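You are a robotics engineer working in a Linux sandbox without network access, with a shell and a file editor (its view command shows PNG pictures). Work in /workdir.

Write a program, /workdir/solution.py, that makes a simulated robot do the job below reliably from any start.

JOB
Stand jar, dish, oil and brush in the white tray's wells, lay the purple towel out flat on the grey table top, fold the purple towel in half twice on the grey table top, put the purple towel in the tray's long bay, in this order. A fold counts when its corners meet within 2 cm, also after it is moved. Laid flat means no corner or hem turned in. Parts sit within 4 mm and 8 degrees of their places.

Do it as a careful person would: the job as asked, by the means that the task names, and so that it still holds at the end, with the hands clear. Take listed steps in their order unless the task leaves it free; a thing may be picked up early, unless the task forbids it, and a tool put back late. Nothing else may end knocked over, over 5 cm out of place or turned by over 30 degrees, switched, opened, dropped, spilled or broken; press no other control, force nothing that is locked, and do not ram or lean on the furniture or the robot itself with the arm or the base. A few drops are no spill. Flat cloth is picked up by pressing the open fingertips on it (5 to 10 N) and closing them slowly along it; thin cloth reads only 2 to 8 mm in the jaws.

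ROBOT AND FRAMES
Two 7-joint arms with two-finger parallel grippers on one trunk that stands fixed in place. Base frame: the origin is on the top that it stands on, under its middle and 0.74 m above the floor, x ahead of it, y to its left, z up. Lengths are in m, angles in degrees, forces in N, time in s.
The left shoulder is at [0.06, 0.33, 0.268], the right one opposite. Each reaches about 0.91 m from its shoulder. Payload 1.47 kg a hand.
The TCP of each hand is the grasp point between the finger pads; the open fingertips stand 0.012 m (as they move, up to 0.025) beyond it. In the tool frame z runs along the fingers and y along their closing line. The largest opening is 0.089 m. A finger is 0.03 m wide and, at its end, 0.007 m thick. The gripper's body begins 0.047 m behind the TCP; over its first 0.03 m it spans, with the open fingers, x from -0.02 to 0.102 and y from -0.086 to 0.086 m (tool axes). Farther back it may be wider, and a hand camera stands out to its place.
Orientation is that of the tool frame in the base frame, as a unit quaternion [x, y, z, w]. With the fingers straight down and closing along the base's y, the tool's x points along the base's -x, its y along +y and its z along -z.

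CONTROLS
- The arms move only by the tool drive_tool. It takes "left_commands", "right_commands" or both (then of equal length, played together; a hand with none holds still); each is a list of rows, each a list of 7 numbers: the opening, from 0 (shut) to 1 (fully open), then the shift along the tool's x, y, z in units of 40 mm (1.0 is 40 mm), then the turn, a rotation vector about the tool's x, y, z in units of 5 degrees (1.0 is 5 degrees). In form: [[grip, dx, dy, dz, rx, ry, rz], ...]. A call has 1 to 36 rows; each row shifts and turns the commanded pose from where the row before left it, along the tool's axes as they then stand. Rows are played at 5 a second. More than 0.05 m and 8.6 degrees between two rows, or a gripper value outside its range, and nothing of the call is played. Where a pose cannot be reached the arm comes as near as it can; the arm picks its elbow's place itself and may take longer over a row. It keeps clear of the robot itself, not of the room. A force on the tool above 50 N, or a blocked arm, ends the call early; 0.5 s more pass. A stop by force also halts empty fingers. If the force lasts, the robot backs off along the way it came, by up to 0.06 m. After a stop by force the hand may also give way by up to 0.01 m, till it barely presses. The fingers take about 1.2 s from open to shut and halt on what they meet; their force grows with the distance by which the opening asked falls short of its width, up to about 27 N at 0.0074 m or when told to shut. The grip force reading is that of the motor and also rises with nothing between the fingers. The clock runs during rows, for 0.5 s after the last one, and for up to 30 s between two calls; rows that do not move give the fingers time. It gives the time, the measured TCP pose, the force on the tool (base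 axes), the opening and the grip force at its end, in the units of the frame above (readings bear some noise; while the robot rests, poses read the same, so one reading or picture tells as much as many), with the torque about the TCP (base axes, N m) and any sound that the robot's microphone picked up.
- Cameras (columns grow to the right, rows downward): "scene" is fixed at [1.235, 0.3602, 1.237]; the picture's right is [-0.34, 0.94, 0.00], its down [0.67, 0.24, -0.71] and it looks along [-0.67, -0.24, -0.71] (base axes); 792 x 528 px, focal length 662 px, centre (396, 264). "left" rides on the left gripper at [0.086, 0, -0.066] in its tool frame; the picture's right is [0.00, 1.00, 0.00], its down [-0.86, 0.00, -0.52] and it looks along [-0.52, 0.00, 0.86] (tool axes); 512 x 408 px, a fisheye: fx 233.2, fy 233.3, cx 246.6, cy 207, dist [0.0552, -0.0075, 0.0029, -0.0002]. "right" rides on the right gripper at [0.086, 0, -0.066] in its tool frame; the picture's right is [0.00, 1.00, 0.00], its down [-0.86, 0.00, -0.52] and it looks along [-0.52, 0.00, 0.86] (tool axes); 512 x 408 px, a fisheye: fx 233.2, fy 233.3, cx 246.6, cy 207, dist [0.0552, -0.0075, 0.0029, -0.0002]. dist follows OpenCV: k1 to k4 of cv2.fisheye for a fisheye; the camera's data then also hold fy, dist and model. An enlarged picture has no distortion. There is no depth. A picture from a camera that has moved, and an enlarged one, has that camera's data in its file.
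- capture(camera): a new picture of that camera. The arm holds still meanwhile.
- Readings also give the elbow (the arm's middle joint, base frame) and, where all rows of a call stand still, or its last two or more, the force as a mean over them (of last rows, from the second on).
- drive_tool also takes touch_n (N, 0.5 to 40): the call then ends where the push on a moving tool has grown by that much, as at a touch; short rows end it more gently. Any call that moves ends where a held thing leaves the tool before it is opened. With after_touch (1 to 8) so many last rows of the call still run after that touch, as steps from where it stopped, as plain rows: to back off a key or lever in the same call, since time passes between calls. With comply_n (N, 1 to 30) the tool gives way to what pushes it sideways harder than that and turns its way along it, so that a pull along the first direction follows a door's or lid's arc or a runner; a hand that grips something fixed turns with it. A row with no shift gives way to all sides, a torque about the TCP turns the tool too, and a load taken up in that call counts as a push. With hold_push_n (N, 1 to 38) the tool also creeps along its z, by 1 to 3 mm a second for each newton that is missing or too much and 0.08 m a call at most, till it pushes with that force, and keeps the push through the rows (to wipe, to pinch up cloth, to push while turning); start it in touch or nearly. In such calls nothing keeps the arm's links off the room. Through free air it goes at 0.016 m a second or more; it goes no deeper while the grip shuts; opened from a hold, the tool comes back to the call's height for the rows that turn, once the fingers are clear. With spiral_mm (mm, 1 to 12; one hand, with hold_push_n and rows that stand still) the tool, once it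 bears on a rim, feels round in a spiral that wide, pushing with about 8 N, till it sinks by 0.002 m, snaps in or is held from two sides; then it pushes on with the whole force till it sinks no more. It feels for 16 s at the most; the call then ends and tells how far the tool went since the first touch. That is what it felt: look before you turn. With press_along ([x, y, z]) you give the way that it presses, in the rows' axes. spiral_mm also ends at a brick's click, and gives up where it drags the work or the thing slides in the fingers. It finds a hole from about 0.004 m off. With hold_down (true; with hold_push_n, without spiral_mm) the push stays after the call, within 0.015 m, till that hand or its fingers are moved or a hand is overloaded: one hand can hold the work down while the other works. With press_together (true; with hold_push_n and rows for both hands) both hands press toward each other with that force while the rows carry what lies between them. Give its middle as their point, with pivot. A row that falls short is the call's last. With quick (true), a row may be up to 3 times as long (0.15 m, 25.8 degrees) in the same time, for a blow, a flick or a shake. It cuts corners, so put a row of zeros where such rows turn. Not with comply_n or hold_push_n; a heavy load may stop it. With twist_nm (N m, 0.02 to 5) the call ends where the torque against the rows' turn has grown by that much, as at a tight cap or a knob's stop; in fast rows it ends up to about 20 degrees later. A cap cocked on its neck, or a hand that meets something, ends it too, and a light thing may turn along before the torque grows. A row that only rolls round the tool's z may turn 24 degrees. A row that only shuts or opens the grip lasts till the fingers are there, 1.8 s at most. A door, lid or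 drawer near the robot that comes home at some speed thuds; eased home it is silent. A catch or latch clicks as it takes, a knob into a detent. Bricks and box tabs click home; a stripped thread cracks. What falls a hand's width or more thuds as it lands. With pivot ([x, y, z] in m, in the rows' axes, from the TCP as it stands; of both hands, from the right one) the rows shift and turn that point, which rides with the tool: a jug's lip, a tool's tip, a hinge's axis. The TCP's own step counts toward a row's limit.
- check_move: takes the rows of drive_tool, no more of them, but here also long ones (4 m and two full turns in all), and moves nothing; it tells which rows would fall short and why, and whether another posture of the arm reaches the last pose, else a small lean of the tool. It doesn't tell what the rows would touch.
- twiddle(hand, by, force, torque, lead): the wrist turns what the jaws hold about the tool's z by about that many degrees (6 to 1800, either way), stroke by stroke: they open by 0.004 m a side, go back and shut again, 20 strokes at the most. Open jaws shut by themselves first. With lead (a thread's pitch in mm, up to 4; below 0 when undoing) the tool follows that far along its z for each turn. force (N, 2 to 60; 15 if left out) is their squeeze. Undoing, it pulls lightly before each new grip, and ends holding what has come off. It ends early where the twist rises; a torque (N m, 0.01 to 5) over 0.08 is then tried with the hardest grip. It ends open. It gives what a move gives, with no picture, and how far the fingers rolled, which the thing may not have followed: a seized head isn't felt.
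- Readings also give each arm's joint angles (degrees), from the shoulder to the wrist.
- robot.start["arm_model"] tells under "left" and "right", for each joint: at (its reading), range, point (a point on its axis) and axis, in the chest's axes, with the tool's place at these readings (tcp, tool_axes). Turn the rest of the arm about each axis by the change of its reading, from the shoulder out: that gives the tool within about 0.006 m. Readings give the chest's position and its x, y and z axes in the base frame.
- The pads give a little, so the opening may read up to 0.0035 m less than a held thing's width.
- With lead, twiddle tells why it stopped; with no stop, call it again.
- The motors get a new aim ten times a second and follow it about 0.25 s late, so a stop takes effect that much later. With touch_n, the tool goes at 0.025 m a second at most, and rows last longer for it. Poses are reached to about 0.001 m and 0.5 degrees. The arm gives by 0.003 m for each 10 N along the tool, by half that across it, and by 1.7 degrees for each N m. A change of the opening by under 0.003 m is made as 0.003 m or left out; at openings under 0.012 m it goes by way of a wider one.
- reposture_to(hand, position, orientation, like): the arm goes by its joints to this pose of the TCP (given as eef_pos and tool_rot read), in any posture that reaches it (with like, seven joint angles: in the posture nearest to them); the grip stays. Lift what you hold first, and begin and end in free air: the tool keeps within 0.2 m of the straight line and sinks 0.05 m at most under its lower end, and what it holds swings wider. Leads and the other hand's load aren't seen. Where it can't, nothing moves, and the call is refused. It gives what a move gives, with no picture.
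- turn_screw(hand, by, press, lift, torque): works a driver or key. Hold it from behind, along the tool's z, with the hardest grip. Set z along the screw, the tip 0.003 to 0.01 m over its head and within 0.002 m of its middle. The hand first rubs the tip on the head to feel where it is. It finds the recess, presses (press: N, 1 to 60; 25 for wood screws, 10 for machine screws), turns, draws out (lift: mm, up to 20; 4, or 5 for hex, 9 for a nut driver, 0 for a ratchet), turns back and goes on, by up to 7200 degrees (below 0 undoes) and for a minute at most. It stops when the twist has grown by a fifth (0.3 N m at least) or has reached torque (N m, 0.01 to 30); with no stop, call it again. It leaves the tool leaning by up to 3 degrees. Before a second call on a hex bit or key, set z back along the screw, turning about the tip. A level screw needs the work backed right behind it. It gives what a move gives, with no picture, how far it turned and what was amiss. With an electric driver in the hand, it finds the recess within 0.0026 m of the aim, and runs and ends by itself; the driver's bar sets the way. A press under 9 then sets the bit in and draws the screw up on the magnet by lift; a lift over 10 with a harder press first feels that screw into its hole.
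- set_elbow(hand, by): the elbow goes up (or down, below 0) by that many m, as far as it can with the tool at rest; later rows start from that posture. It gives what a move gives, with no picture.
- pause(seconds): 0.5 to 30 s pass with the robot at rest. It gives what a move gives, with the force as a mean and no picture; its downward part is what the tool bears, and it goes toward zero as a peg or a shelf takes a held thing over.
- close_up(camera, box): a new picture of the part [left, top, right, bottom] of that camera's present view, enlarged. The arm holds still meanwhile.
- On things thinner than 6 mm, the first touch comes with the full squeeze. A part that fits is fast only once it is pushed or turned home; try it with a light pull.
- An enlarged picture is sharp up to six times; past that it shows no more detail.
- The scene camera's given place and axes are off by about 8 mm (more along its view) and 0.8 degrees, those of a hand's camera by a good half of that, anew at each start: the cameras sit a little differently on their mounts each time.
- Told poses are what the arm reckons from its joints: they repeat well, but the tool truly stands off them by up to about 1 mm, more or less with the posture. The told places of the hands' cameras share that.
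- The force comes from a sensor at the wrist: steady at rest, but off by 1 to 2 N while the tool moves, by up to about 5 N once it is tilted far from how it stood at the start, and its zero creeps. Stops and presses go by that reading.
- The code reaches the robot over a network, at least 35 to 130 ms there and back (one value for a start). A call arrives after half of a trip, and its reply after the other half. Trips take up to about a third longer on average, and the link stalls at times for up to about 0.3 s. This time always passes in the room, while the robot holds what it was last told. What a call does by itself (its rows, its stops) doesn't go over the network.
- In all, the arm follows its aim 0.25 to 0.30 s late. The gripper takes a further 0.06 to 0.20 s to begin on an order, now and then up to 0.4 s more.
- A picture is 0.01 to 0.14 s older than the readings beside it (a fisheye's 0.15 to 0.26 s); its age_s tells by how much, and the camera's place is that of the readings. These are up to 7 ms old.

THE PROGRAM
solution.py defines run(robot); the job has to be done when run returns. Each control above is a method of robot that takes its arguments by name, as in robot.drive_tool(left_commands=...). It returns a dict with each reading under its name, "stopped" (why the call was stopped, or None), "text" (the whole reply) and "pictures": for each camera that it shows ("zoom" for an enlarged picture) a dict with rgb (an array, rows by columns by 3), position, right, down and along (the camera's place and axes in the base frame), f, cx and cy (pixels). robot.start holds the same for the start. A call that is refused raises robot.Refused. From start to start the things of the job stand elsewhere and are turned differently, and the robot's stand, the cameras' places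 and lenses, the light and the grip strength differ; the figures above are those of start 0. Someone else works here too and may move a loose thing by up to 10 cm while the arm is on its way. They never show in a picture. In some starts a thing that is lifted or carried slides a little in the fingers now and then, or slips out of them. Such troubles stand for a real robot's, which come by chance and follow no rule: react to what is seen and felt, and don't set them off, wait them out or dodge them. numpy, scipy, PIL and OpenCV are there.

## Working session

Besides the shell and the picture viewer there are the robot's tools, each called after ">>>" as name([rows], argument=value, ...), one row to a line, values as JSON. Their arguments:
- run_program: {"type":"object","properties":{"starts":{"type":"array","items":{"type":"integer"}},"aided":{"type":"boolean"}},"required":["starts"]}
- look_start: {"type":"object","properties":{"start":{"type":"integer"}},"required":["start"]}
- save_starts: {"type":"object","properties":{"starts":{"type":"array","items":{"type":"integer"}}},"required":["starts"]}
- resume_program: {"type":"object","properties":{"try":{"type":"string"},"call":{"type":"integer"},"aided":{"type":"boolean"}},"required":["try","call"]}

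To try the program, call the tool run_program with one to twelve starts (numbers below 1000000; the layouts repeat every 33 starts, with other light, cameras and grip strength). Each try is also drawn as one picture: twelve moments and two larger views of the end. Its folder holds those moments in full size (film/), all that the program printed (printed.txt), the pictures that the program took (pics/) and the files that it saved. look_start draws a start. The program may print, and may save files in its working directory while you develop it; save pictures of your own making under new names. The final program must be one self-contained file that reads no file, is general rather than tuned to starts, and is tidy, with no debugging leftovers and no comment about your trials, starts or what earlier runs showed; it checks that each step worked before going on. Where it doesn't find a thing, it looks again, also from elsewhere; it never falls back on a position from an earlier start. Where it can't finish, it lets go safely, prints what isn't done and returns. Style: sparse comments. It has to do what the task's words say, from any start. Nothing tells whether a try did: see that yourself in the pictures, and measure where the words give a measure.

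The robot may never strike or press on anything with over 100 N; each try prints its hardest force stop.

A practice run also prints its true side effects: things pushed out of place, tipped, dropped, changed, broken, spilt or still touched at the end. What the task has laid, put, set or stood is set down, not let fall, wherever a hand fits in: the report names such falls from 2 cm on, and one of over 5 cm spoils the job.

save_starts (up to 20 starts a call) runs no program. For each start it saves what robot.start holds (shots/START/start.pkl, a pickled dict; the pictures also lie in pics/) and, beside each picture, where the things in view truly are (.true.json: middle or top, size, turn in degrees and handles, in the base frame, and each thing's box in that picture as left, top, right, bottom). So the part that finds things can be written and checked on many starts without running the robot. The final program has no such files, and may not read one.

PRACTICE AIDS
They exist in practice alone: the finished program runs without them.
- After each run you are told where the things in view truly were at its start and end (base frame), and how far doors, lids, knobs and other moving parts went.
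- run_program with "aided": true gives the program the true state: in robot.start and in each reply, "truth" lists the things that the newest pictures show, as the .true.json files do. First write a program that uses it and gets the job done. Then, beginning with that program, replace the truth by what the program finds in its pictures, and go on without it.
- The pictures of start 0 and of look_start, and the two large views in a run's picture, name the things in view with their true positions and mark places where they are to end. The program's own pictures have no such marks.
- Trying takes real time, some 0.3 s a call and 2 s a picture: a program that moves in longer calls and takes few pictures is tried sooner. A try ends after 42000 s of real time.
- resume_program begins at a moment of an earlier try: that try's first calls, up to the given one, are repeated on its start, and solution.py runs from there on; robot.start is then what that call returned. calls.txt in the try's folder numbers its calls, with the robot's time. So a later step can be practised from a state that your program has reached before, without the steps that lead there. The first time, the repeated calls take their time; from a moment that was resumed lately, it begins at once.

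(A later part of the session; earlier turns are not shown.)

```bash
cd /workdir && cat dev/motion.py dev/cam.py dev/job1.py
```

```text
import numpy as np
import cv2
from scipy import ndimage
from scipy.optimize import least_squares
from scipy.spatial.transform import Rotation

HANDS = ("left", "right")
SHOULDER = {"left": np.array([0.06, 0.33]), "right": np.array([0.06, -0.33])}
FULL_OPEN = 0.0887
ELBOW_BACK = -0.115  # a screen stands right behind the table
UP = np.array([0.0, 0.0, 1.0])


class Failed(Exception):
    pass


# ---------------------------------------------------------------- geometry

def vec(*a):
    return np.array(a, float)


def unit(v):
    return np.asarray(v, float) / (np.linalg.norm(v) + 1e-12)


def at(xy, z):
    return vec(xy[0], xy[1], z)


def bearing(v):
    return float(np.degrees(np.arctan2(v[1], v[0])))


def way(deg):
    return vec(np.cos(np.radians(deg)), np.sin(np.radians(deg)))


def wrap(deg):
    return (deg + 180.0) % 360.0 - 180.0


def perp(v):
    return vec(-v[1], v[0])


def turn(rotvec):
    return Rotation.from_rotvec(rotvec).as_matrix()


def tool(heading, lean=0.0, toward=0.0):
    """Fingers down with the camera side at `heading`, then the tips swung by `lean` to `toward`."""
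    c, s = way(heading)
    upright = np.array([[c, s, 0], [s, -c, 0], [0, 0, -1.0]])
    return turn(np.radians(lean) * at(-perp(way(toward)), 0)) @ upright


def split(R):
    """The heading and the swing (a level rotation vector) that make up a tool orientation."""
    axis = np.cross(-UP, R[:, 2])
    swing = unit(axis) * np.arctan2(np.linalg.norm(axis), -R[2, 2])
    return bearing((turn(-swing) @ R)[:, 0]), swing


def tip_reach(width):
    """How far the fingertips stand beyond the TCP at this opening."""
    return float(np.interp(width, [0, 0.013, 0.026, 0.04, 0.062, 0.075, 0.089],
                           [0.0245, 0.0251, 0.025, 0.0241, 0.0205, 0.017, 0.0123]))


# ---------------------------------------------------------------- arms

def plain_posture(hand, p, R):
    """The joint angles that reach a pose with the elbow upright, and how many degrees they have to spare."""
    z = R[:, 2]
    head = p - 0.247 * z - at(SHOULDER[hand], 0.268)
    upper, fore = 0.2977, 0.3512
    crank = unit(at(head, 0) - z * (at(head, 0) @ z))
    for _ in range(6):
        wrist = head - 0.076 * crank
        out = at(unit(wrist[:2]), 0)
        reach = np.linalg.norm(wrist)
        span = np.clip(reach, 0.06, 0.648)
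        rise = np.arctan2(wrist @ out, wrist[2]) - np.arccos((upper ** 2 + span ** 2 - fore ** 2) / (2 * upper * span))
        j2 = np.degrees(rise) - 10.2
        j4 = 202.9 - np.degrees(np.arccos((upper ** 2 + fore ** 2 - span ** 2) / (2 * upper * fore)))
        c, s = way(180 - j2 - j4)
        forearm, under = s * out - c * UP, -c * out - s * UP
        change = unit(forearm - z * (forearm @ z)) - crank
        crank = unit(crank + 0.75 * change)
    side = 1 if hand == "right" else -1
    j5 = side * np.degrees(np.arctan2(z @ np.cross(UP, out), z @ under))
    j6 = np.degrees(np.arccos(np.clip(forearm @ z, -1, 1)))
    j7 = side * np.degrees(np.arctan2(np.cross(crank, R[:, 0]) @ z, crank @ R[:, 0]))
    elbow_x = SHOULDER[hand][0] + upper * np.sin(rise) * out[0]
    spare = min(177 - j4, j6 - 12, 150 - j6, 110 - abs(j5), 170 - abs(j7),
                (0.635 - reach) * 400, (elbow_x - ELBOW_BACK) * 400, 40 - 1000 * np.linalg.norm(change))
    return [float(x) for x in (side * bearing(out), j2, 0, j4, j5, j6, j7)], spare


def in_reach(hand, p, R):
    return plain_posture(hand, p, R)[1] > 0


def other_hand(hand):
    return HANDS[hand == "left"]


def nearer_hand(xy):
    return "left" if xy[1] > 0.05 else "right"


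def radial(hand, xy):
    return bearing(np.asarray(xy)[:2] - SHOULDER[hand])


def handy(hand, xy, z):
    """The nearest place to this one that the upright tool reaches with ease."""
    d = np.asarray(xy)[:2] - SHOULDER[hand]
    return at(SHOULDER[hand] + unit(d) * np.clip(np.linalg.norm(d), 0.29, 0.70 - 0.28 * max(z - 0.05, 0)), z)


def between(hand, a, b):
    """Poses on the line from a to b, and their whole turn; it takes the way round that the last joint allows."""
    (p0, R0), (p1, R1) = a, b
    (h0, s0), (h1, s1) = split(R0), split(R1)
    az0, az1 = radial(hand, p0), radial(hand, p1)
    sweep = wrap(h1 - h0) if abs(wrap(h1 - h0)) < 20 else wrap(az1 - az0) + wrap(h1 - az1) - wrap(h0 - az0)
    angle = abs(sweep) + np.degrees(np.linalg.norm(s1 - s0))
    return (lambda t: (p0 + t * (p1 - p0), turn(s0 + t * (s1 - s0)) @ tool(h0 + t * sweep))), angle


def arc(hand, a, b, bulge=0.0):
    """Poses from a to b that go round the shoulder rather than past it."""
    line = between(hand, a, b)[0]
    r0, r1 = (np.linalg.norm(p[:2] - SHOULDER[hand]) for p, _ in (a, b))
    az0, az1 = radial(hand, a[0]), radial(hand, b[0])
    poses = []
    for t in np.linspace(0, 1, 13)[1:]:
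        p, R = line(t)
        r = r0 + t * (r1 - r0) + bulge * np.sin(np.pi * t ** 0.7)
        poses.append((at(SHOULDER[hand] + r * way(az0 + t * wrap(az1 - az0)), p[2]), R))
    return poses


def best_arc(hand, a, b):
    """The arc that suits the arm best, and the degrees that it has to spare."""
    arcs = [arc(hand, a, b, bulge) for bulge in (0, 0.05, 0.1, 0.16)]
    spares = [min(6, *(plain_posture(hand, p + UP * 0.08, R)[1] for p, R in poses)) for poses in arcs]
    return arcs[int(np.argmax(spares))], max(spares)


class Arms:
    def __init__(self, robot):
        self.robot = robot
        self.state = dict(robot.start)
        self.opening = {h: min(robot.start[h + "_grip_width"], FULL_OPEN) for h in HANDS}

    def call(self, name, **args):
        reply = getattr(self.robot, name)(**args)
        self.state.update({k: v for k, v in reply.items() if k != "pictures"})
        return reply

    def pos(self, hand):
        return np.array(self.state[hand + "_eef_pos"], float)

    def rot(self, hand):
        return Rotation.from_quat(self.state[hand + "_tool_rot"]).as_matrix()

    def width(self, hand):
        return self.state[hand + "_grip_width"]

    def is_shut(self, hand):
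        return self.opening[hand] < 0.016

    def force(self, hand):
        return np.array(self.state[hand + "_wrist_force"], float)

    def rows(self, paths, speed, spin=7.5):
        """paths: hand -> waypoints (position, orientation[, opening]), the same number for each hand."""
        pose = {h: (self.pos(h), self.rot(h)) for h in paths}
        opening = dict(self.opening)
        rows = {h: [] for h in paths}
        for k in range(len(next(iter(paths.values())))):
            legs, n = {}, 1
            for h in paths:
                p, R = paths[h][k][:2]
                legs[h], angle = between(h, pose[h], (np.asarray(p, float), R))
                n = max(n, int(np.ceil(np.linalg.norm(p - pose[h][0]) / (speed / 5) - 0.05)),
                        int(np.ceil(angle / spin)))
            for h in paths:
                first = opening[h]
                opening[h] = paths[h][k][2] if len(paths[h][k]) > 2 else first
                for i in range(1, n + 1):
                    (p0, R0), (p, R) = pose[h], legs[h](i / n)
                    grip = np.clip((first + (opening[h] - first) * i / n) / FULL_OPEN, 0, 1)
                    spun = Rotation.from_matrix(R0.T @ R).as_rotvec(degrees=True)
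                    rows[h].append([float(x) for x in (grip, *(R0.T @ (p - p0) / 0.04), *(spun / 5))])
                    pose[h] = (p, R)
        return rows

    def play(self, rows, **options):
        """Plays the rows; returns why they were stopped, or None."""
        n = len(next(iter(rows.values())))
        for i in range(0, n, 36):
            reply = self.call("drive_tool", **{h + "_commands": r[i:i + 36] for h, r in rows.items()}, **options)
            for h, r in rows.items():
                self.opening[h] = r[i:i + 36][-1][0] * FULL_OPEN
            if reply["stopped"]:
                return reply["stopped"]
        return None

    def follow(self, paths, speed=0.22, **options):
        return self.play(self.rows(paths, speed), **options)

    def go(self, hand, p, R=None, opening=None, speed=0.22, **options):
        point = (p, self.rot(hand) if R is None else R) + (() if opening is None else (opening,))
        return self.follow({hand: [point]}, speed, **options)

    def fingers(self, openings, steps=1, rest=0, **options):
        rows = {}
        for h, w in openings.items():
            ramp = list(np.linspace(self.opening[h], w, steps + 1)[1:]) + [w] * rest
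            rows[h] = [[float(np.clip(x / FULL_OPEN, 0, 1))] + [0.0] * 6 for x in ramp]
        return self.play(rows, **options)

    def settle(self, hand, p, R):
        """Goes to a pose in free air by the joints, into the plain elbow-up posture."""
        quat = Rotation.from_matrix(R).as_quat()
        self.call("reposture_to", hand=hand, position=[float(x) for x in p],
                  orientation=[float(x) for x in quat], like=plain_posture(hand, p, R)[0])

    def travel(self, hand, p, R, opening=None, clear=0.2):
        """Rises above what stands on the table, crosses over and comes down to a pose."""
        here = self.pos(hand)
        if here[2] < clear - 0.02:
            self.go(hand, at(here, clear), speed=0.18)
        over = at(p, max(p[2], clear))
        self.settle(hand, over, R)
        if over[2] > p[2] or (opening is not None and abs(opening - self.opening[hand]) > 0.003):
            self.go(hand, p, R, opening)
        self.confirm(hand, p, R)

    def confirm(self, hand, p, R, within=0.006):
        off = Rotation.from_matrix(self.rot(hand).T @ R).magnitude()
        if np.linalg.norm(self.pos(hand) - p) > within or off > np.radians(4):
            raise Failed(f"the {hand} hand did not reach its place")


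# ---------------------------------------------------------------- cameras

CAMERA = vec(0.086, 0.0, -0.066)


class View:
    """A picture with its camera; `fix` (turn, shift in the camera's axes) corrects the told mounting."""

    def __init__(self, pic, fix=np.zeros(6), hand=None):
        self.hand = hand
        self.cache = {}
        self.rgb = np.asarray(pic["rgb"])
        self.f = vec(pic["f"], pic.get("fy", pic["f"]))
        self.centre = vec(pic["cx"], pic["cy"]) - 0.5
        self.dist = np.asarray(pic["dist"], float) if pic.get("model") == "fisheye" else None
        u, _, vt = np.linalg.svd(np.array([pic["right"], pic["down"], pic["along"]], float).T)
        self.told = (u @ vt, np.array(pic["position"], float))
        self.mount(fix)

    def mount(self, fix):
        self.fix = np.array(fix)
        self.axes = self.told[0] @ turn(fix[:3])
        self.origin = self.told[1] + self.told[0] @ fix[3:]

    def _bend(self, t):
        return t * (1 + sum(k * t ** (2 * i + 2) for i, k in enumerate(self.dist)))

    def project(self, points):
        c = (np.asarray(points, float) - self.origin) @ self.axes
        if self.dist is None:
            flat = c[..., :2] / np.maximum(c[..., 2:], 1e-4)
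        else:
            r = np.linalg.norm(c[..., :2], axis=-1, keepdims=True) + 1e-12
            flat = c[..., :2] / r * self._bend(np.minimum(np.arctan2(r, c[..., 2:]), 1.6))
        return flat * self.f + self.centre

    def rays(self, pixels):
        flat = (np.asarray(pixels, float) - self.centre) / self.f
        if self.dist is None:
            c = np.concatenate([flat, np.ones_like(flat[..., :1])], -1)
        else:
            r = np.linalg.norm(flat, axis=-1, keepdims=True) + 1e-12
            table = np.linspace(0, 1.6, 400)
            t = np.interp(r, self._bend(table), table)
            c = np.concatenate([flat / r * np.sin(t), np.cos(t)], -1)
        return c / np.linalg.norm(c, axis=-1, keepdims=True) @ self.axes.T

    def on_plane(self, pixels, z):
        d = self.rays(pixels)
        return self.origin + d * (z - self.origin[2]) / np.minimum(d[..., 2:], -1e-3)

    def sees(self, points, margin=0):
        uv = self.project(points)
        h, w = self.rgb.shape[:2]
        ok = (uv > margin).all(-1) & (uv[..., 0] < w - 1 - margin) & (uv[..., 1] < h - 1 - margin)
        return ok if self.dist is None else ok & (np.linalg.norm(uv - self.centre, axis=-1) < 255 - margin)

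    def behind_hand(self, points):
        """Whether the camera's own gripper may stand in the line of sight."""
        if self.hand is None:
            return np.zeros(np.shape(points)[:-1], bool)
        R, width = self.hand
        d = (np.asarray(points) - self.origin) @ R
        x, y = (CAMERA[k] + d[..., k] / np.maximum(d[..., 2], 1e-4) * (tip_reach(width) - CAMERA[2]) for k in (0, 1))
        return (x < -0.07) | ((x < 0.023) & (np.abs(y) > width / 2 - 0.006))

    def light(self):
        if "light" not in self.cache:
            self.cache["light"] = np.log(self.rgb.astype(np.float32).mean(2) + 30)
        return self.cache["light"]

    def sample(self, points, image=None):
        uv = self.project(points).astype(np.float32)
        return cv2.remap(self.rgb if image is None else image, uv[..., 0], uv[..., 1], cv2.INTER_LINEAR)


class Grid:
    """A level raster over the table: rows run along x, columns along y."""

    def __init__(self, low, high, cell):
        self.low, self.cell = vec(*low[:2]), cell
        self.shape = tuple(np.ceil((vec(*high[:2]) - self.low) / cell).astype(int))

    def points(self, z):
        i, j = np.indices(self.shape)
        return np.dstack([self.low[0] + i * self.cell, self.low[1] + j * self.cell, np.full(self.shape, z)])

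    def metres(self, cols_rows):
        return self.low + np.asarray(cols_rows, float)[..., ::-1] * self.cell

    def cells(self, xy):
        return ((np.asarray(xy)[..., :2] - self.low) / self.cell)[..., ::-1]


# ---------------------------------------------------------------- the job

PARK = {"left": vec(0.27, 0.62, 0.3), "right": vec(0.27, -0.62, 0.3)}
TRAY_TO_FILL = vec(0.4, 0.26, 0.0)
TRAY_ASIDE = vec(0.41, 0.42, -90.0)
TURNING_PLACE = vec(0.41, 0.3)


class Eyes(Arms):
    """The arms with their cameras."""

    def __init__(self, robot):
        super().__init__(robot)
        self.fix = {h: np.zeros(6) for h in HANDS}

    def shot(self, hand, target=None, half=100):
        if target is None:
            pic = self.call("capture", camera=hand)["pictures"][hand]
        else:
            d = self.rot(hand).T @ (target - self.pos(hand)) - CAMERA
            across = vec(d[1], d @ vec(-0.857, 0, -0.515))
            middle = vec(250, 205) + 240 * unit(across) * np.arctan2(np.linalg.norm(across), d @ vec(-0.515, 0, 0.857))
            middle = np.clip(middle, half, vec(511, 407) - half)
            box = [int(x) for x in (*(middle - half), *(middle + half))]
            pic = self.call("close_up", camera=hand, box=box)["pictures"]["zoom"]
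        return View(pic, self.fix[hand], (self.rot(hand), self.width(hand)))

    def use(self, hand):
        """Gets the other hand out of the way, unless it holds something."""
        if not self.is_shut(other_hand(hand)):
            self.park(other_hand(hand))

    def look(self, hand, xy, z, heading, target=None, half=130):
        """A picture from over a place, enlarged around a target."""
        self.use(hand)
        p = handy(hand, xy, z)
        heading = radial(hand, p) + np.clip(wrap(heading - radial(hand, p)), -150, 150)
        self.travel(hand, p, tool(heading), FULL_OPEN, clear=min(z, 0.2))
        self.fingers({hand: FULL_OPEN})
        return self.shot(hand, target, half)

    def park(self, hand):
        if np.linalg.norm(self.pos(hand) - PARK[hand]) > 0.02:
            self.travel(hand, PARK[hand], tool(radial(hand, PARK[hand])))


class TrayWork(Eyes):
    def __init__(self, robot):
        super().__init__(robot)
        self.tray = None
        self.tray_home = None
        self.empty_wells = list(WELLS)

    def find_tray(self):
        """Looks where the tray was last, then around; gives the picture that showed it."""
        near = [] if self.tray is None else [(self.tray[:2], 0.3, wrap(2 * self.tray[2]) / 2)]
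        around = [((0.38, 0.28), 0.36, 0), ((0.38, 0.2), 0.36, 80), ((0.38, 0.36), 0.36, -80), ((0.36, 0.05), 0.36, 0)]
        for xy, z, heading in near + around:
            view = self.look("left", xy, z, heading)
            pose, score = spot_tray(view, self.empty_wells, *(() if len(self.empty_wells) > 2 else (self.tray[2], 80)))
            pose, _, met = fit_tray([view], pose, self.empty_wells)
            if score > 0.4 and met > (0.5 if self.fix["left"].any() else 0.1):
                self.tray = pose
                return view
        raise Failed("the tray is nowhere to be seen")

    def calibrate(self, hand):
        """Works out how the hand's camera sits on its mount, from the tray seen from several sides."""
        for attempt in range(3):
            middle = handy(hand, self.tray, 0.3)[:2]
            out = radial(hand, middle) - 15 * attempt
            side = perp(way(out))
            stops = [(middle - 0.07 * side, 0.27, out + 90), (middle, 0.19, out), (middle + 0.07 * side, 0.27, out - 90),
                     (middle - 0.04 * way(out), 0.31, out + 140)]
            views = [self.look(hand, *stop) for stop in stops]
            pose, fix, met = fit_tray(views, self.tray, self.empty_wells, calibrate=True)
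            if met > 0.66 - 0.07 * attempt and np.abs(fix).max() < 0.03:
                self.fix[hand] = fix
                self.tray = pose if hand == "left" else self.tray
                return
            self.find_tray()
        raise Failed("the tray's outline does not fit the pictures")

    def tray_route(self, goal):
        """Poses that lead to the goal; large turns are made where there is room."""
        start, swing = self.tray, wrap(goal[2] - self.tray[2])
        end = vec(goal[0], goal[1], start[2] + swing)
        stops = [start, end]
        if abs(swing) > 10:
            stops[1:1] = [at(TURNING_PLACE, start[2]), at(TURNING_PLACE, end[2])]
        route = [start]
        for a, b in zip(stops, stops[1:]):
            n = int(max(np.linalg.norm(b[:2] - a[:2]) / 0.014, abs(b[2] - a[2]) / 4.5)) + 1
            route += [a + (b - a) * k / n for k in range(1, n + 1)]
        return route

    def move_tray(self, goal, sides=(1, -1)):
        """Slides the tray by its rim, and notes where it was first taken from."""
        for _ in range(8):
            self.find_tray()
            if np.linalg.norm(self.tray[:2] - goal[:2]) < 0.004 and abs(wrap(self.tray[2] - goal[2])) < 1.5:
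                return
            route = self.tray_route(goal)
            options = []
            for side in sides:
                for along in (-0.03, -0.07, 0.03):
                    for flip in (90, -90):
                        path = [(at(on_tray(q, (side * 0.0977, along)), 0.031), tool(q[2] + flip)) for q in route]
                        spare = np.minimum.accumulate([plain_posture("left", *q)[1] for q in path])
                        n = int(np.sum(spare > 0))
                        if n > 1 and in_reach("left", at(path[0][0], 0.15), path[0][1]):
                            options.append((n + min(spare[n - 1], 10) / 20 - abs(along + 0.03), path[:n]))
            if not options:
                raise Failed("the tray's rim is out of reach")
            path = max(options, key=lambda o: o[0])[1]
            p, R = path[0]
            self.travel("left", at(p, 0.075), R, 0.02, clear=0.15)
            if not self.go("left", p, R, touch_n=4):
                self.fingers({"left": 0}, rest=1)
                if 0.002 < self.width("left") < 0.008:
                    self.tray_home = self.tray if self.tray_home is None else self.tray_home
                    self.follow({"left": path[1:]}, 0.08)
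                    self.tray = route[len(path) - 1]
                self.fingers({"left": 0.02}, rest=1)
            self.go("left", at(self.pos("left"), 0.15), speed=0.15)
        raise Failed("the tray would not go to its place")
```

```bash
cd /workdir && cat dev/job2.py dev/towel.py
```

```text
SEARCH_ROUND = [("right", vec(0.26, -0.38)), ("right", vec(0.5, -0.36)), ("right", vec(0.3, -0.06)),
                ("left", vec(0.52, 0.05)), ("left", vec(0.28, 0.3)), ("left", vec(0.52, 0.38)),
                ("right", vec(0.05, -0.56)), ("left", vec(0.08, 0.03))]
WELL_DEPTH = 0.013
SEEN = 0.1


class WellWork(TrayWork):
    def __init__(self, robot):
        super().__init__(robot)
        self.room = Room()
        self.put_backs = 0

    def loose(self):
        return [self.room.things[name] for name in self.empty_wells]

    def survey(self, hand, xy):
        """Looks at a part of the table from three sides and notes the loose things there."""
        r = max(np.linalg.norm(xy[:2] - SHOULDER[hand]), 0.29)
        views = []
        for swing in (6.6 / r, 0, -6.6 / r):
            out = radial(hand, xy) + swing
            view = self.look(hand, SHOULDER[hand] + r * way(out), 0.25, out, at(xy, 0.02), 140)
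            views.append(classify(view, self.tray))
        self.room.learn(views)
        for thing in self.loose():
            foot, axis, fit = thing.search(views)
            if fit > SEEN and np.linalg.norm(foot[:2] - xy[:2]) < 0.2:
                thing.foot, thing.axis, thing.views = foot, axis, views

    def find(self, thing):
        near = [] if thing.foot is None else [(nearer_hand(thing.foot), thing.middle)]
        thing.views = []
        for hand, xy in near + SEARCH_ROUND:
            self.survey(hand, xy)
            if thing.views:
                return
        raise Failed(f"the {thing.name} is nowhere to be seen")

    def still_there(self, hand, thing):
        """Looks at a thing from where the hand is; sharpens its pose, or forgets it if it is not there."""
        view = classify(self.shot(hand, thing.middle, 110), self.tray)
        if thing.shown(view) < 0.8:
            return True
        rest = thing.lowest(thing.foot, thing.axis)
        foot, axis, _ = thing.refine(thing.views[:3] + [view], thing.foot, thing.axis, (rest, rest), 0.003,
                                     upright=thing.axis[2] == 1)
        if thing.match([view], foot[None], axis[None])[0] < SEEN - 0.2:
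            if thing.doubted is not None and np.linalg.norm(thing.doubted - thing.foot) < 0.006:
                return True
            thing.views, thing.doubted = [], thing.foot
            return False
        thing.foot, thing.axis, thing.views = foot, axis, thing.views[:3] + [view]
        return True

    def approach(self, grip):
        self.use(grip.hand)
        self.travel(grip.hand, grip.p + UP * HOVER, grip.R, max(grip.opening, 0.07), clear=grip.p[2] + HOVER + 0.04)
        return self.still_there(grip.hand, grip.thing)

    def shut_on(self, grip):
        """Comes down from above and closes; tells whether the fingers have the thing."""
        hand, thing = grip.hand, grip.thing
        self.go(hand, at(grip.p, self.pos(hand)[2]), grip.R, grip.opening)
        if self.pos(hand)[2] > grip.p[2] + 0.003 and self.go(hand, grip.p, grip.R, touch_n=3):
            if self.pos(hand)[2] > grip.p[2] + 0.005:
                return False
            self.go(hand, self.pos(hand) + UP * 0.002)
        width = GRIP_BANDS[thing.name][2]
        self.fingers({hand: width - 0.002}, steps=4)
        self.fingers({hand: 0}, rest=1)
        return width - 0.005 < self.width(hand) < 2 * thing.radius + 0.004

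    def let_go(self, hand, opening, rise=HOVER):
        self.opening[hand] = self.width(hand)
        self.fingers({hand: max(opening, self.width(hand))}, steps=3, rest=1)
        if rise:
            self.go(hand, self.pos(hand) + UP * rise, speed=0.12)

    def give_up_grip(self, grip):
        self.let_go(grip.hand, grip.opening)
        grip.thing.views = []

    def carry(self, grip, p, R):
        """Lifts the held thing just clear of what is in the way and brings it over a pose; False if it is lost."""
        hand, thing, start = grip.hand, grip.thing, self.pos(grip.hand)
        load = np.vstack([HAND_BODY, finger_points(grip.opening), (thing.points() - grip.p) @ grip.R])
        poses = best_arc(hand, (start, grip.R), (p, R))[0]
        for lift in (0.035, 0.06, 0.085, 0.11):
            swept = np.vstack([q + UP * lift + load @ S.T for q, S in poses])
            if min(*self.room.gaps(swept, thing), self.room.above_floor(swept)) > 0.014:
                break
        stopped = self.go(hand, start + UP * lift, speed=0.1)
        stopped = stopped or self.follow({hand: [(q + UP * lift, S) for q, S in poses]}, 0.15)
        if self.width(hand) < GRIP_BANDS[thing.name][2] - 0.005:
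            thing.foot = at(self.pos(hand), 0)
            return False
        if stopped:
            self.settle(hand, p + UP * 0.14, R)
        return True

    def fetch(self, grip):
        """Brings a thing to the middle of the table: stood up, or else laid so that it can be stood up."""
        hand, thing = grip.hand, grip.thing
        if not self.approach(grip):
            return
        grip = plan_grip(self.room, hand, thing, near=grip) or grip
        p, R, foot, axis = plan_place(self.room, grip, grip.over_foot > 0.003)
        if not (self.shut_on(grip) and self.carry(grip, p, R)):
            return self.give_up_grip(grip)
        self.go(hand, p + UP * 0.03, R, speed=0.12)
        if not self.go(hand, p + UP * 0.008, R, touch_n=2):
            self.go(hand, p - UP * 0.008, R, speed=0.012, touch_n=2)
        self.let_go(hand, grip.opening)
        thing.foot, thing.axis, thing.views, thing.staged = foot, axis, [], axis[2] == 1

    def check_wells(self):
        """Measures the tray from opposite sides, so that the camera's own error cancels, and notes what sits in it."""
        for _ in range(3):
            row = on_tray(self.tray, (0, WELLS["jar"][1]))
            views = [self.look("left", row, 0.16, self.tray[2] + side, at(row, PLATE_TOP), 130) for side in (90, -90)]
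            pose, _, met = fit_tray(views, self.tray, self.empty_wells)
            if met > 0.2:
                self.tray = pose
                views = [classify(view, pose) for view in views]
                self.empty_wells = [name for name, thing in self.room.things.items()
                                    if name in self.empty_wells or not thing.sits(views, pose)]
                return
            self.find_tray()
        raise Failed("the wells are not where the tray's outline puts them")

    def seat(self, thing):
        """Takes a standing thing from above, centres it by two grips crosswise and lowers it into its well."""
        hand, height = "left", SEAT_GRIP[thing.name]
        self.check_wells()
        if np.linalg.norm(self.tray[:2] - TRAY_TO_FILL[:2]) > 0.04 or abs(self.tray[2]) > 15:
            self.move_tray(TRAY_TO_FILL)
            return
        opening = min(2 * thing.radius + 0.022, FULL_OPEN)
        R, across = tool(self.tray[2]), tool(self.tray[2] + 90)
        if not self.approach(Grip(hand, thing, thing.foot + UP * height, across, opening)):
            return
        first, grip = (Grip(hand, thing, thing.foot + UP * height, S, opening) for S in (across, R))
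        if not self.shut_on(first):
            return self.give_up_grip(first)
        self.let_go(hand, opening, 0)
        well = at(on_tray(self.tray, WELLS[thing.name][:2]), PLATE_TOP)
        brim = well + UP * height
        if not (self.shut_on(grip) and self.carry(grip, brim - UP * 0.012, R)):
            return self.give_up_grip(grip)
        self.call("set_elbow", hand=hand, by=0.1)
        self.go(hand, brim + UP * 0.02, R, speed=0.1)
        if self.put_backs < 3 and tray_agrees(self.shot(hand), self.tray, self.empty_wells[1:]) < 0.5:
            return self.put_back(grip)
        if not self.go(hand, brim + UP * 0.004, R, touch_n=3):
            self.go(hand, brim - UP * (WELL_DEPTH + 0.005), R, speed=0.012, touch_n=3)
        if self.pos(hand)[2] > brim[2] - WELL_DEPTH + 0.004 and self.width(hand) > 0.01:
            self.fingers({hand: 0}, rest=2, hold_push_n=8, spiral_mm=4)
        self.let_go(hand, 2 * thing.radius + 0.012)
        self.empty_wells.remove(thing.name)
        self.check_wells()

    def put_back(self, grip):
        """The tray is not where it was: sets the held thing down where it came from and looks for the tray."""
        self.put_backs += 1
        here = Grip(grip.hand, grip.thing, grip.p, self.rot(grip.hand), grip.opening)
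        if self.carry(here, grip.p, grip.R):
            self.go(grip.hand, grip.p - UP * 0.006, grip.R, touch_n=2)
        self.give_up_grip(grip)
        self.find_tray()

    def ready(self, thing):
        """Whether the left hand can take the thing from straight above."""
        if thing.axis[2] < 0.99 or not all(in_reach("left", at(thing.foot, z), tool(-45)) for z in (0.04, 0.19)):
            return False
        around = np.array([thing.foot + at(way(a) * (thing.radius + 0.025), 0.02) for a in range(0, 360, 20)])
        return min(self.room.gaps(around, thing)) > 0.008 and thing.foot[1] > -0.22

    def fill_wells(self):
        for _ in range(30):
            if not self.empty_wells:
                return
            thing = self.loose()[0]
            if not thing.views and not thing.staged:
                self.find(thing)
            thing.staged = False
            self.room.survey(self.tray)
            if self.ready(thing):
                self.seat(thing)
                continue
            plans = []
            for other in self.loose():
                if other.views and not self.ready(other) and (not plans or plans[0].score < 18):
                    plans += filter(None, [plan_grip(self.room, nearer_hand(other.foot), other)])
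            if not plans:
                raise Failed(f"there is no room for the fingers around the {thing.name}")
            self.fetch(max(plans, key=lambda g: g.score + 6 * (g.thing is thing)))
        raise Failed("the wells could not be filled")


# ---------------------------------------------------------------- the towel

SHORT, LONG = 0.275, 0.415
LAYOUT = vec(0.432, 0.02)
HEAP_PLACE = vec(0.45, -0.06)
CORNER_IN = 0.024
CLEAN = 2.5
PLY_SHIFT = 0.009  # the inner ply of a second fold comes out longer


class Corner:
    def __init__(self, p, edges, flaw):
        self.p, self.edges, self.flaw = p, edges, flaw

    def edge_to(self, goal):
        """Of the corner's two edges the one that leads towards a place, and its normal into the cloth."""
        along, other = sorted(self.edges, key=lambda e: -e @ (goal[:2] - self.p))
        return along, perp(along) * np.sign(perp(along) @ other)


class Shape:
    """The towel's outline as pictures show it."""

    grid = Grid((0.0, -0.72), (0.72, 0.6), 0.001)

    def __init__(self, views, z):
        self.views, self.z = views, z
        points = self.grid.points(z)
        seen = [v.sees(points, 2) & ~v.behind_hand(points) for v in views]
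        purple = [s & (v.sample(points, v.purple) > 0.5) for v, s in zip(views, seen)]
        bare = np.any([s & ~p for s, p in zip(seen, purple)], axis=0)
        self.raised = np.any(purple, axis=0) & bare
        mask = ndimage.binary_closing(ndimage.binary_opening(np.any(purple, axis=0) & ~bare, iterations=2), iterations=5)
        contours = cv2.findContours(mask.astype(np.uint8), cv2.RETR_EXTERNAL, cv2.CHAIN_APPROX_NONE)[0]
        contour = max(contours, key=cv2.contourArea, default=np.zeros((1, 1, 2), np.int32))
        self.mask = cv2.fillPoly(np.zeros(mask.shape, np.uint8), [contour], 1) > 0
        self.cover = self.mask.sum() * self.grid.cell ** 2 / (SHORT * LONG)
        self.whole = self.cover > 0.07 and np.any(seen, axis=0)[ndimage.binary_dilation(self.mask, iterations=4)].all()
        line = ndimage.gaussian_filter1d(self.grid.metres(contour[:, 0]), 1.0, axis=0, mode="wrap")
        length = np.r_[0, np.cumsum(np.linalg.norm(np.diff(line, axis=0), axis=1))]
        self.line = np.column_stack([np.interp(np.arange(0, length[-1] + 1e-6, 0.002), length, c) for c in line.T])
        self.middle = (self.line.min(0) + self.line.max(0)) / 2
        self.radius = np.linalg.norm(self.line - self.middle, axis=1).max()

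    def read(self, layer, xy):
        j, i = np.moveaxis(np.round(self.grid.cells(xy)).astype(int), -1, 0)
        return layer[i.clip(0, layer.shape[0] - 1), j.clip(0, layer.shape[1] - 1)]

    def corners(self):
        """Sharp, square places of the outline that lie on the table, the cleanest first."""
        line, n = self.line, len(self.line)
        parallax = cv2.GaussianBlur(self.raised.astype(np.float32), (0, 0), 0.009 / self.grid.cell)
        found = []
        for i in range(n):
            sides = [line[(i + s * np.arange(3, 24)) % n] for s in (1, -1)]
            a, b = (unit(s[8] - s[0]) for s in sides)
            if abs(a @ b) > 0.75 or not self.read(self.mask, line[i] + 0.01 * unit(a + b)):
                continue
            tip = sides[0][0] + a * ((sides[1][0] - sides[0][0]) @ perp(b)) / (a @ perp(b))
            runs = [np.sum(np.maximum.accumulate(np.abs((s - s[0]) @ perp(e))) < 0.002) for s, e in zip(sides, (a, b))]
            a, b = (unit(s[max(r - 1, 8)] - s[0]) for s, r in zip(sides, runs))
            flaw = abs(a @ b) / 0.4 + np.linalg.norm(tip - line[i]) / 0.004 + (42 - sum(runs)) / 20
            found.append(Corner((tip + line[i]) / 2, (a, b), flaw + self.read(parallax, line[i]) / 0.1))
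        best = []
        for corner in sorted(found, key=lambda c: c.flaw):
            if all(np.linalg.norm(corner.p - c.p) > 0.025 for c in best):
                best.append(corner)
        return best

    def frame(self):
        """The middle, short way, long way (towards +y) and size of the rectangle around the outline."""
        middle, size, angle = cv2.minAreaRect(self.line.astype(np.float32))
        long_way = perp(way(angle)) if size[0] < size[1] else way(angle)
        long_way = long_way * np.copysign(1, long_way[1])
        return vec(*middle), -perp(long_way), long_way, np.sort(size)

    def quad(self):
        """The outline's four outermost points: near and far at the right end, far and near at the left."""
        _, short_way, long_way, _ = self.frame()
        return np.array([self.line[np.argmax(self.line @ (a * short_way + b * long_way))]
                         for a, b in ((-1, -1), (1, -1), (1, 1), (-1, 1))])

    def sides(self):
        quad = self.quad()
        return np.linalg.norm(np.roll(quad, -1, 0) - quad, axis=1)

    def dent(self):
        """How far the outline strays from the straight lines between its outermost points."""
        quad = self.quad().astype(np.float32)
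        return max(abs(cv2.pointPolygonTest(quad, (float(x), float(y)), True)) for x, y in self.line)

    def is_flat(self, slack):
        return (self.whole and np.abs(self.sides() + 0.004 - (SHORT, LONG) * 2).max() < slack and self.dent() < slack
                and sum(c.flaw < CLEAN + 0.5 for c in self.corners()) >= 4)

    def is_folded(self, times):
        size = self.frame()[3] - (SHORT / 2, LONG / times)
        return self.whole and -0.008 < size.min() and size.max() < 0.03 and self.dent() < 0.024

    def pairs(self):
        """Corners that may share a long edge, the left one first and the likeliest pair first."""
        corners = [c for c in self.corners() if c.flaw < CLEAN]
        found = []
        for a in corners:
            for b in corners:
                span = np.linalg.norm(b.p - a.p)
                if a.p[1] > b.p[1] and (0.33 if self.cover > 0.6 else 0.1) < span < LONG + 0.02:
                    (ea, na), (eb, nb) = a.edge_to(b.p), b.edge_to(a.p)
                    aim = (ea - eb) @ (b.p - a.p) / span / 2
                    found.append((a.flaw + b.flaw + 10 * abs(LONG - span) + 15 * (1 - aim) - 2 * (na @ nb), a, b))
        return [pair[1:] for pair in sorted(found, key=lambda f: f[0])]


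class Pinch:
    """Takes an edge of the towel: one finger pins the cloth, the other sweeps the edge up against it."""

    # how far in it pins, first and last opening, height of the cloth, greatest lean; a harder squeeze leaves a kink
    KINDS = {"corner": (0.03, 0.048, 0, 0.004, 20), "heap": (0.04, 0.06, 0, 0.007, 20),
             "one ply": (0.04, 0.056, 0.003, 0.004, 20), "two plies": (0.055, 0.073, 0.01, 0.007, 30),
             "crease": (0.036, 0.06, 0.0115, 0.015, 20)}

    def __init__(self, kind, edge, inward, heading, run_in=(0, 0)):
        self.inward, self.heading, self.run_in = inward, heading, at(run_in, 0)
        self.depth, self.opening, self.shut, self.pile, self.lean = self.KINDS[kind]
        self.fold = max(self.shut + 0.002, 0.008)
        self.edge, self.spot = edge, edge + inward * self.depth
        self.held = self.spot - inward * self.fold / 2

    @classmethod
    def at_corner(cls, hand, corner, goal):
        along, inward = corner.edge_to(goal)
        heading = bearing(along)
        if abs(wrap(heading - radial(hand, corner.p))) > 135:
            heading += 180
        pinch = cls("corner", corner.p + along * CORNER_IN, inward, heading, run_in=0.018 * (along + inward))
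        if not pinch.possible(hand):
            pinch.lean = 4
        return pinch

    def closing(self):
        return [self.opening] * 2 + list(np.linspace(self.opening, self.shut, 10)) + [self.shut] * 2

    def pose(self, opening, height=0.001):
        """Leans so that the outer fingertip runs on the table while the inner one rests on the cloth."""
        opening = max(opening, self.fold)
        lean = min(np.degrees(np.arcsin(min(1, self.pile / (opening + 0.007)))), self.lean)
        R = tool(self.heading, lean, bearing(self.inward))
        pin = at(self.spot, (opening + 0.007) * np.sin(np.radians(lean)) + height)
        return pin - R[:, 1] * np.sign(R[:2, 1] @ self.inward) * opening / 2 - R[:, 2] * tip_reach(opening), R

    def possible(self, hand):
        outer = self.spot - self.inward * (self.opening + 0.004)
        p, R = self.pose(self.opening)
        poses = (self.pose(0), (p - self.run_in, R), (at(p - self.run_in, 0.16), R))
        return np.all(outer < TABLE[1]) and np.all(outer > TABLE[0]) and all(in_reach(hand, *q) for q in poses)


def tips_at(xy, z, R):
    """The pose that has the shut fingertips at a place."""
    return at(xy, z) - R[:, 2] * 0.025, R
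```

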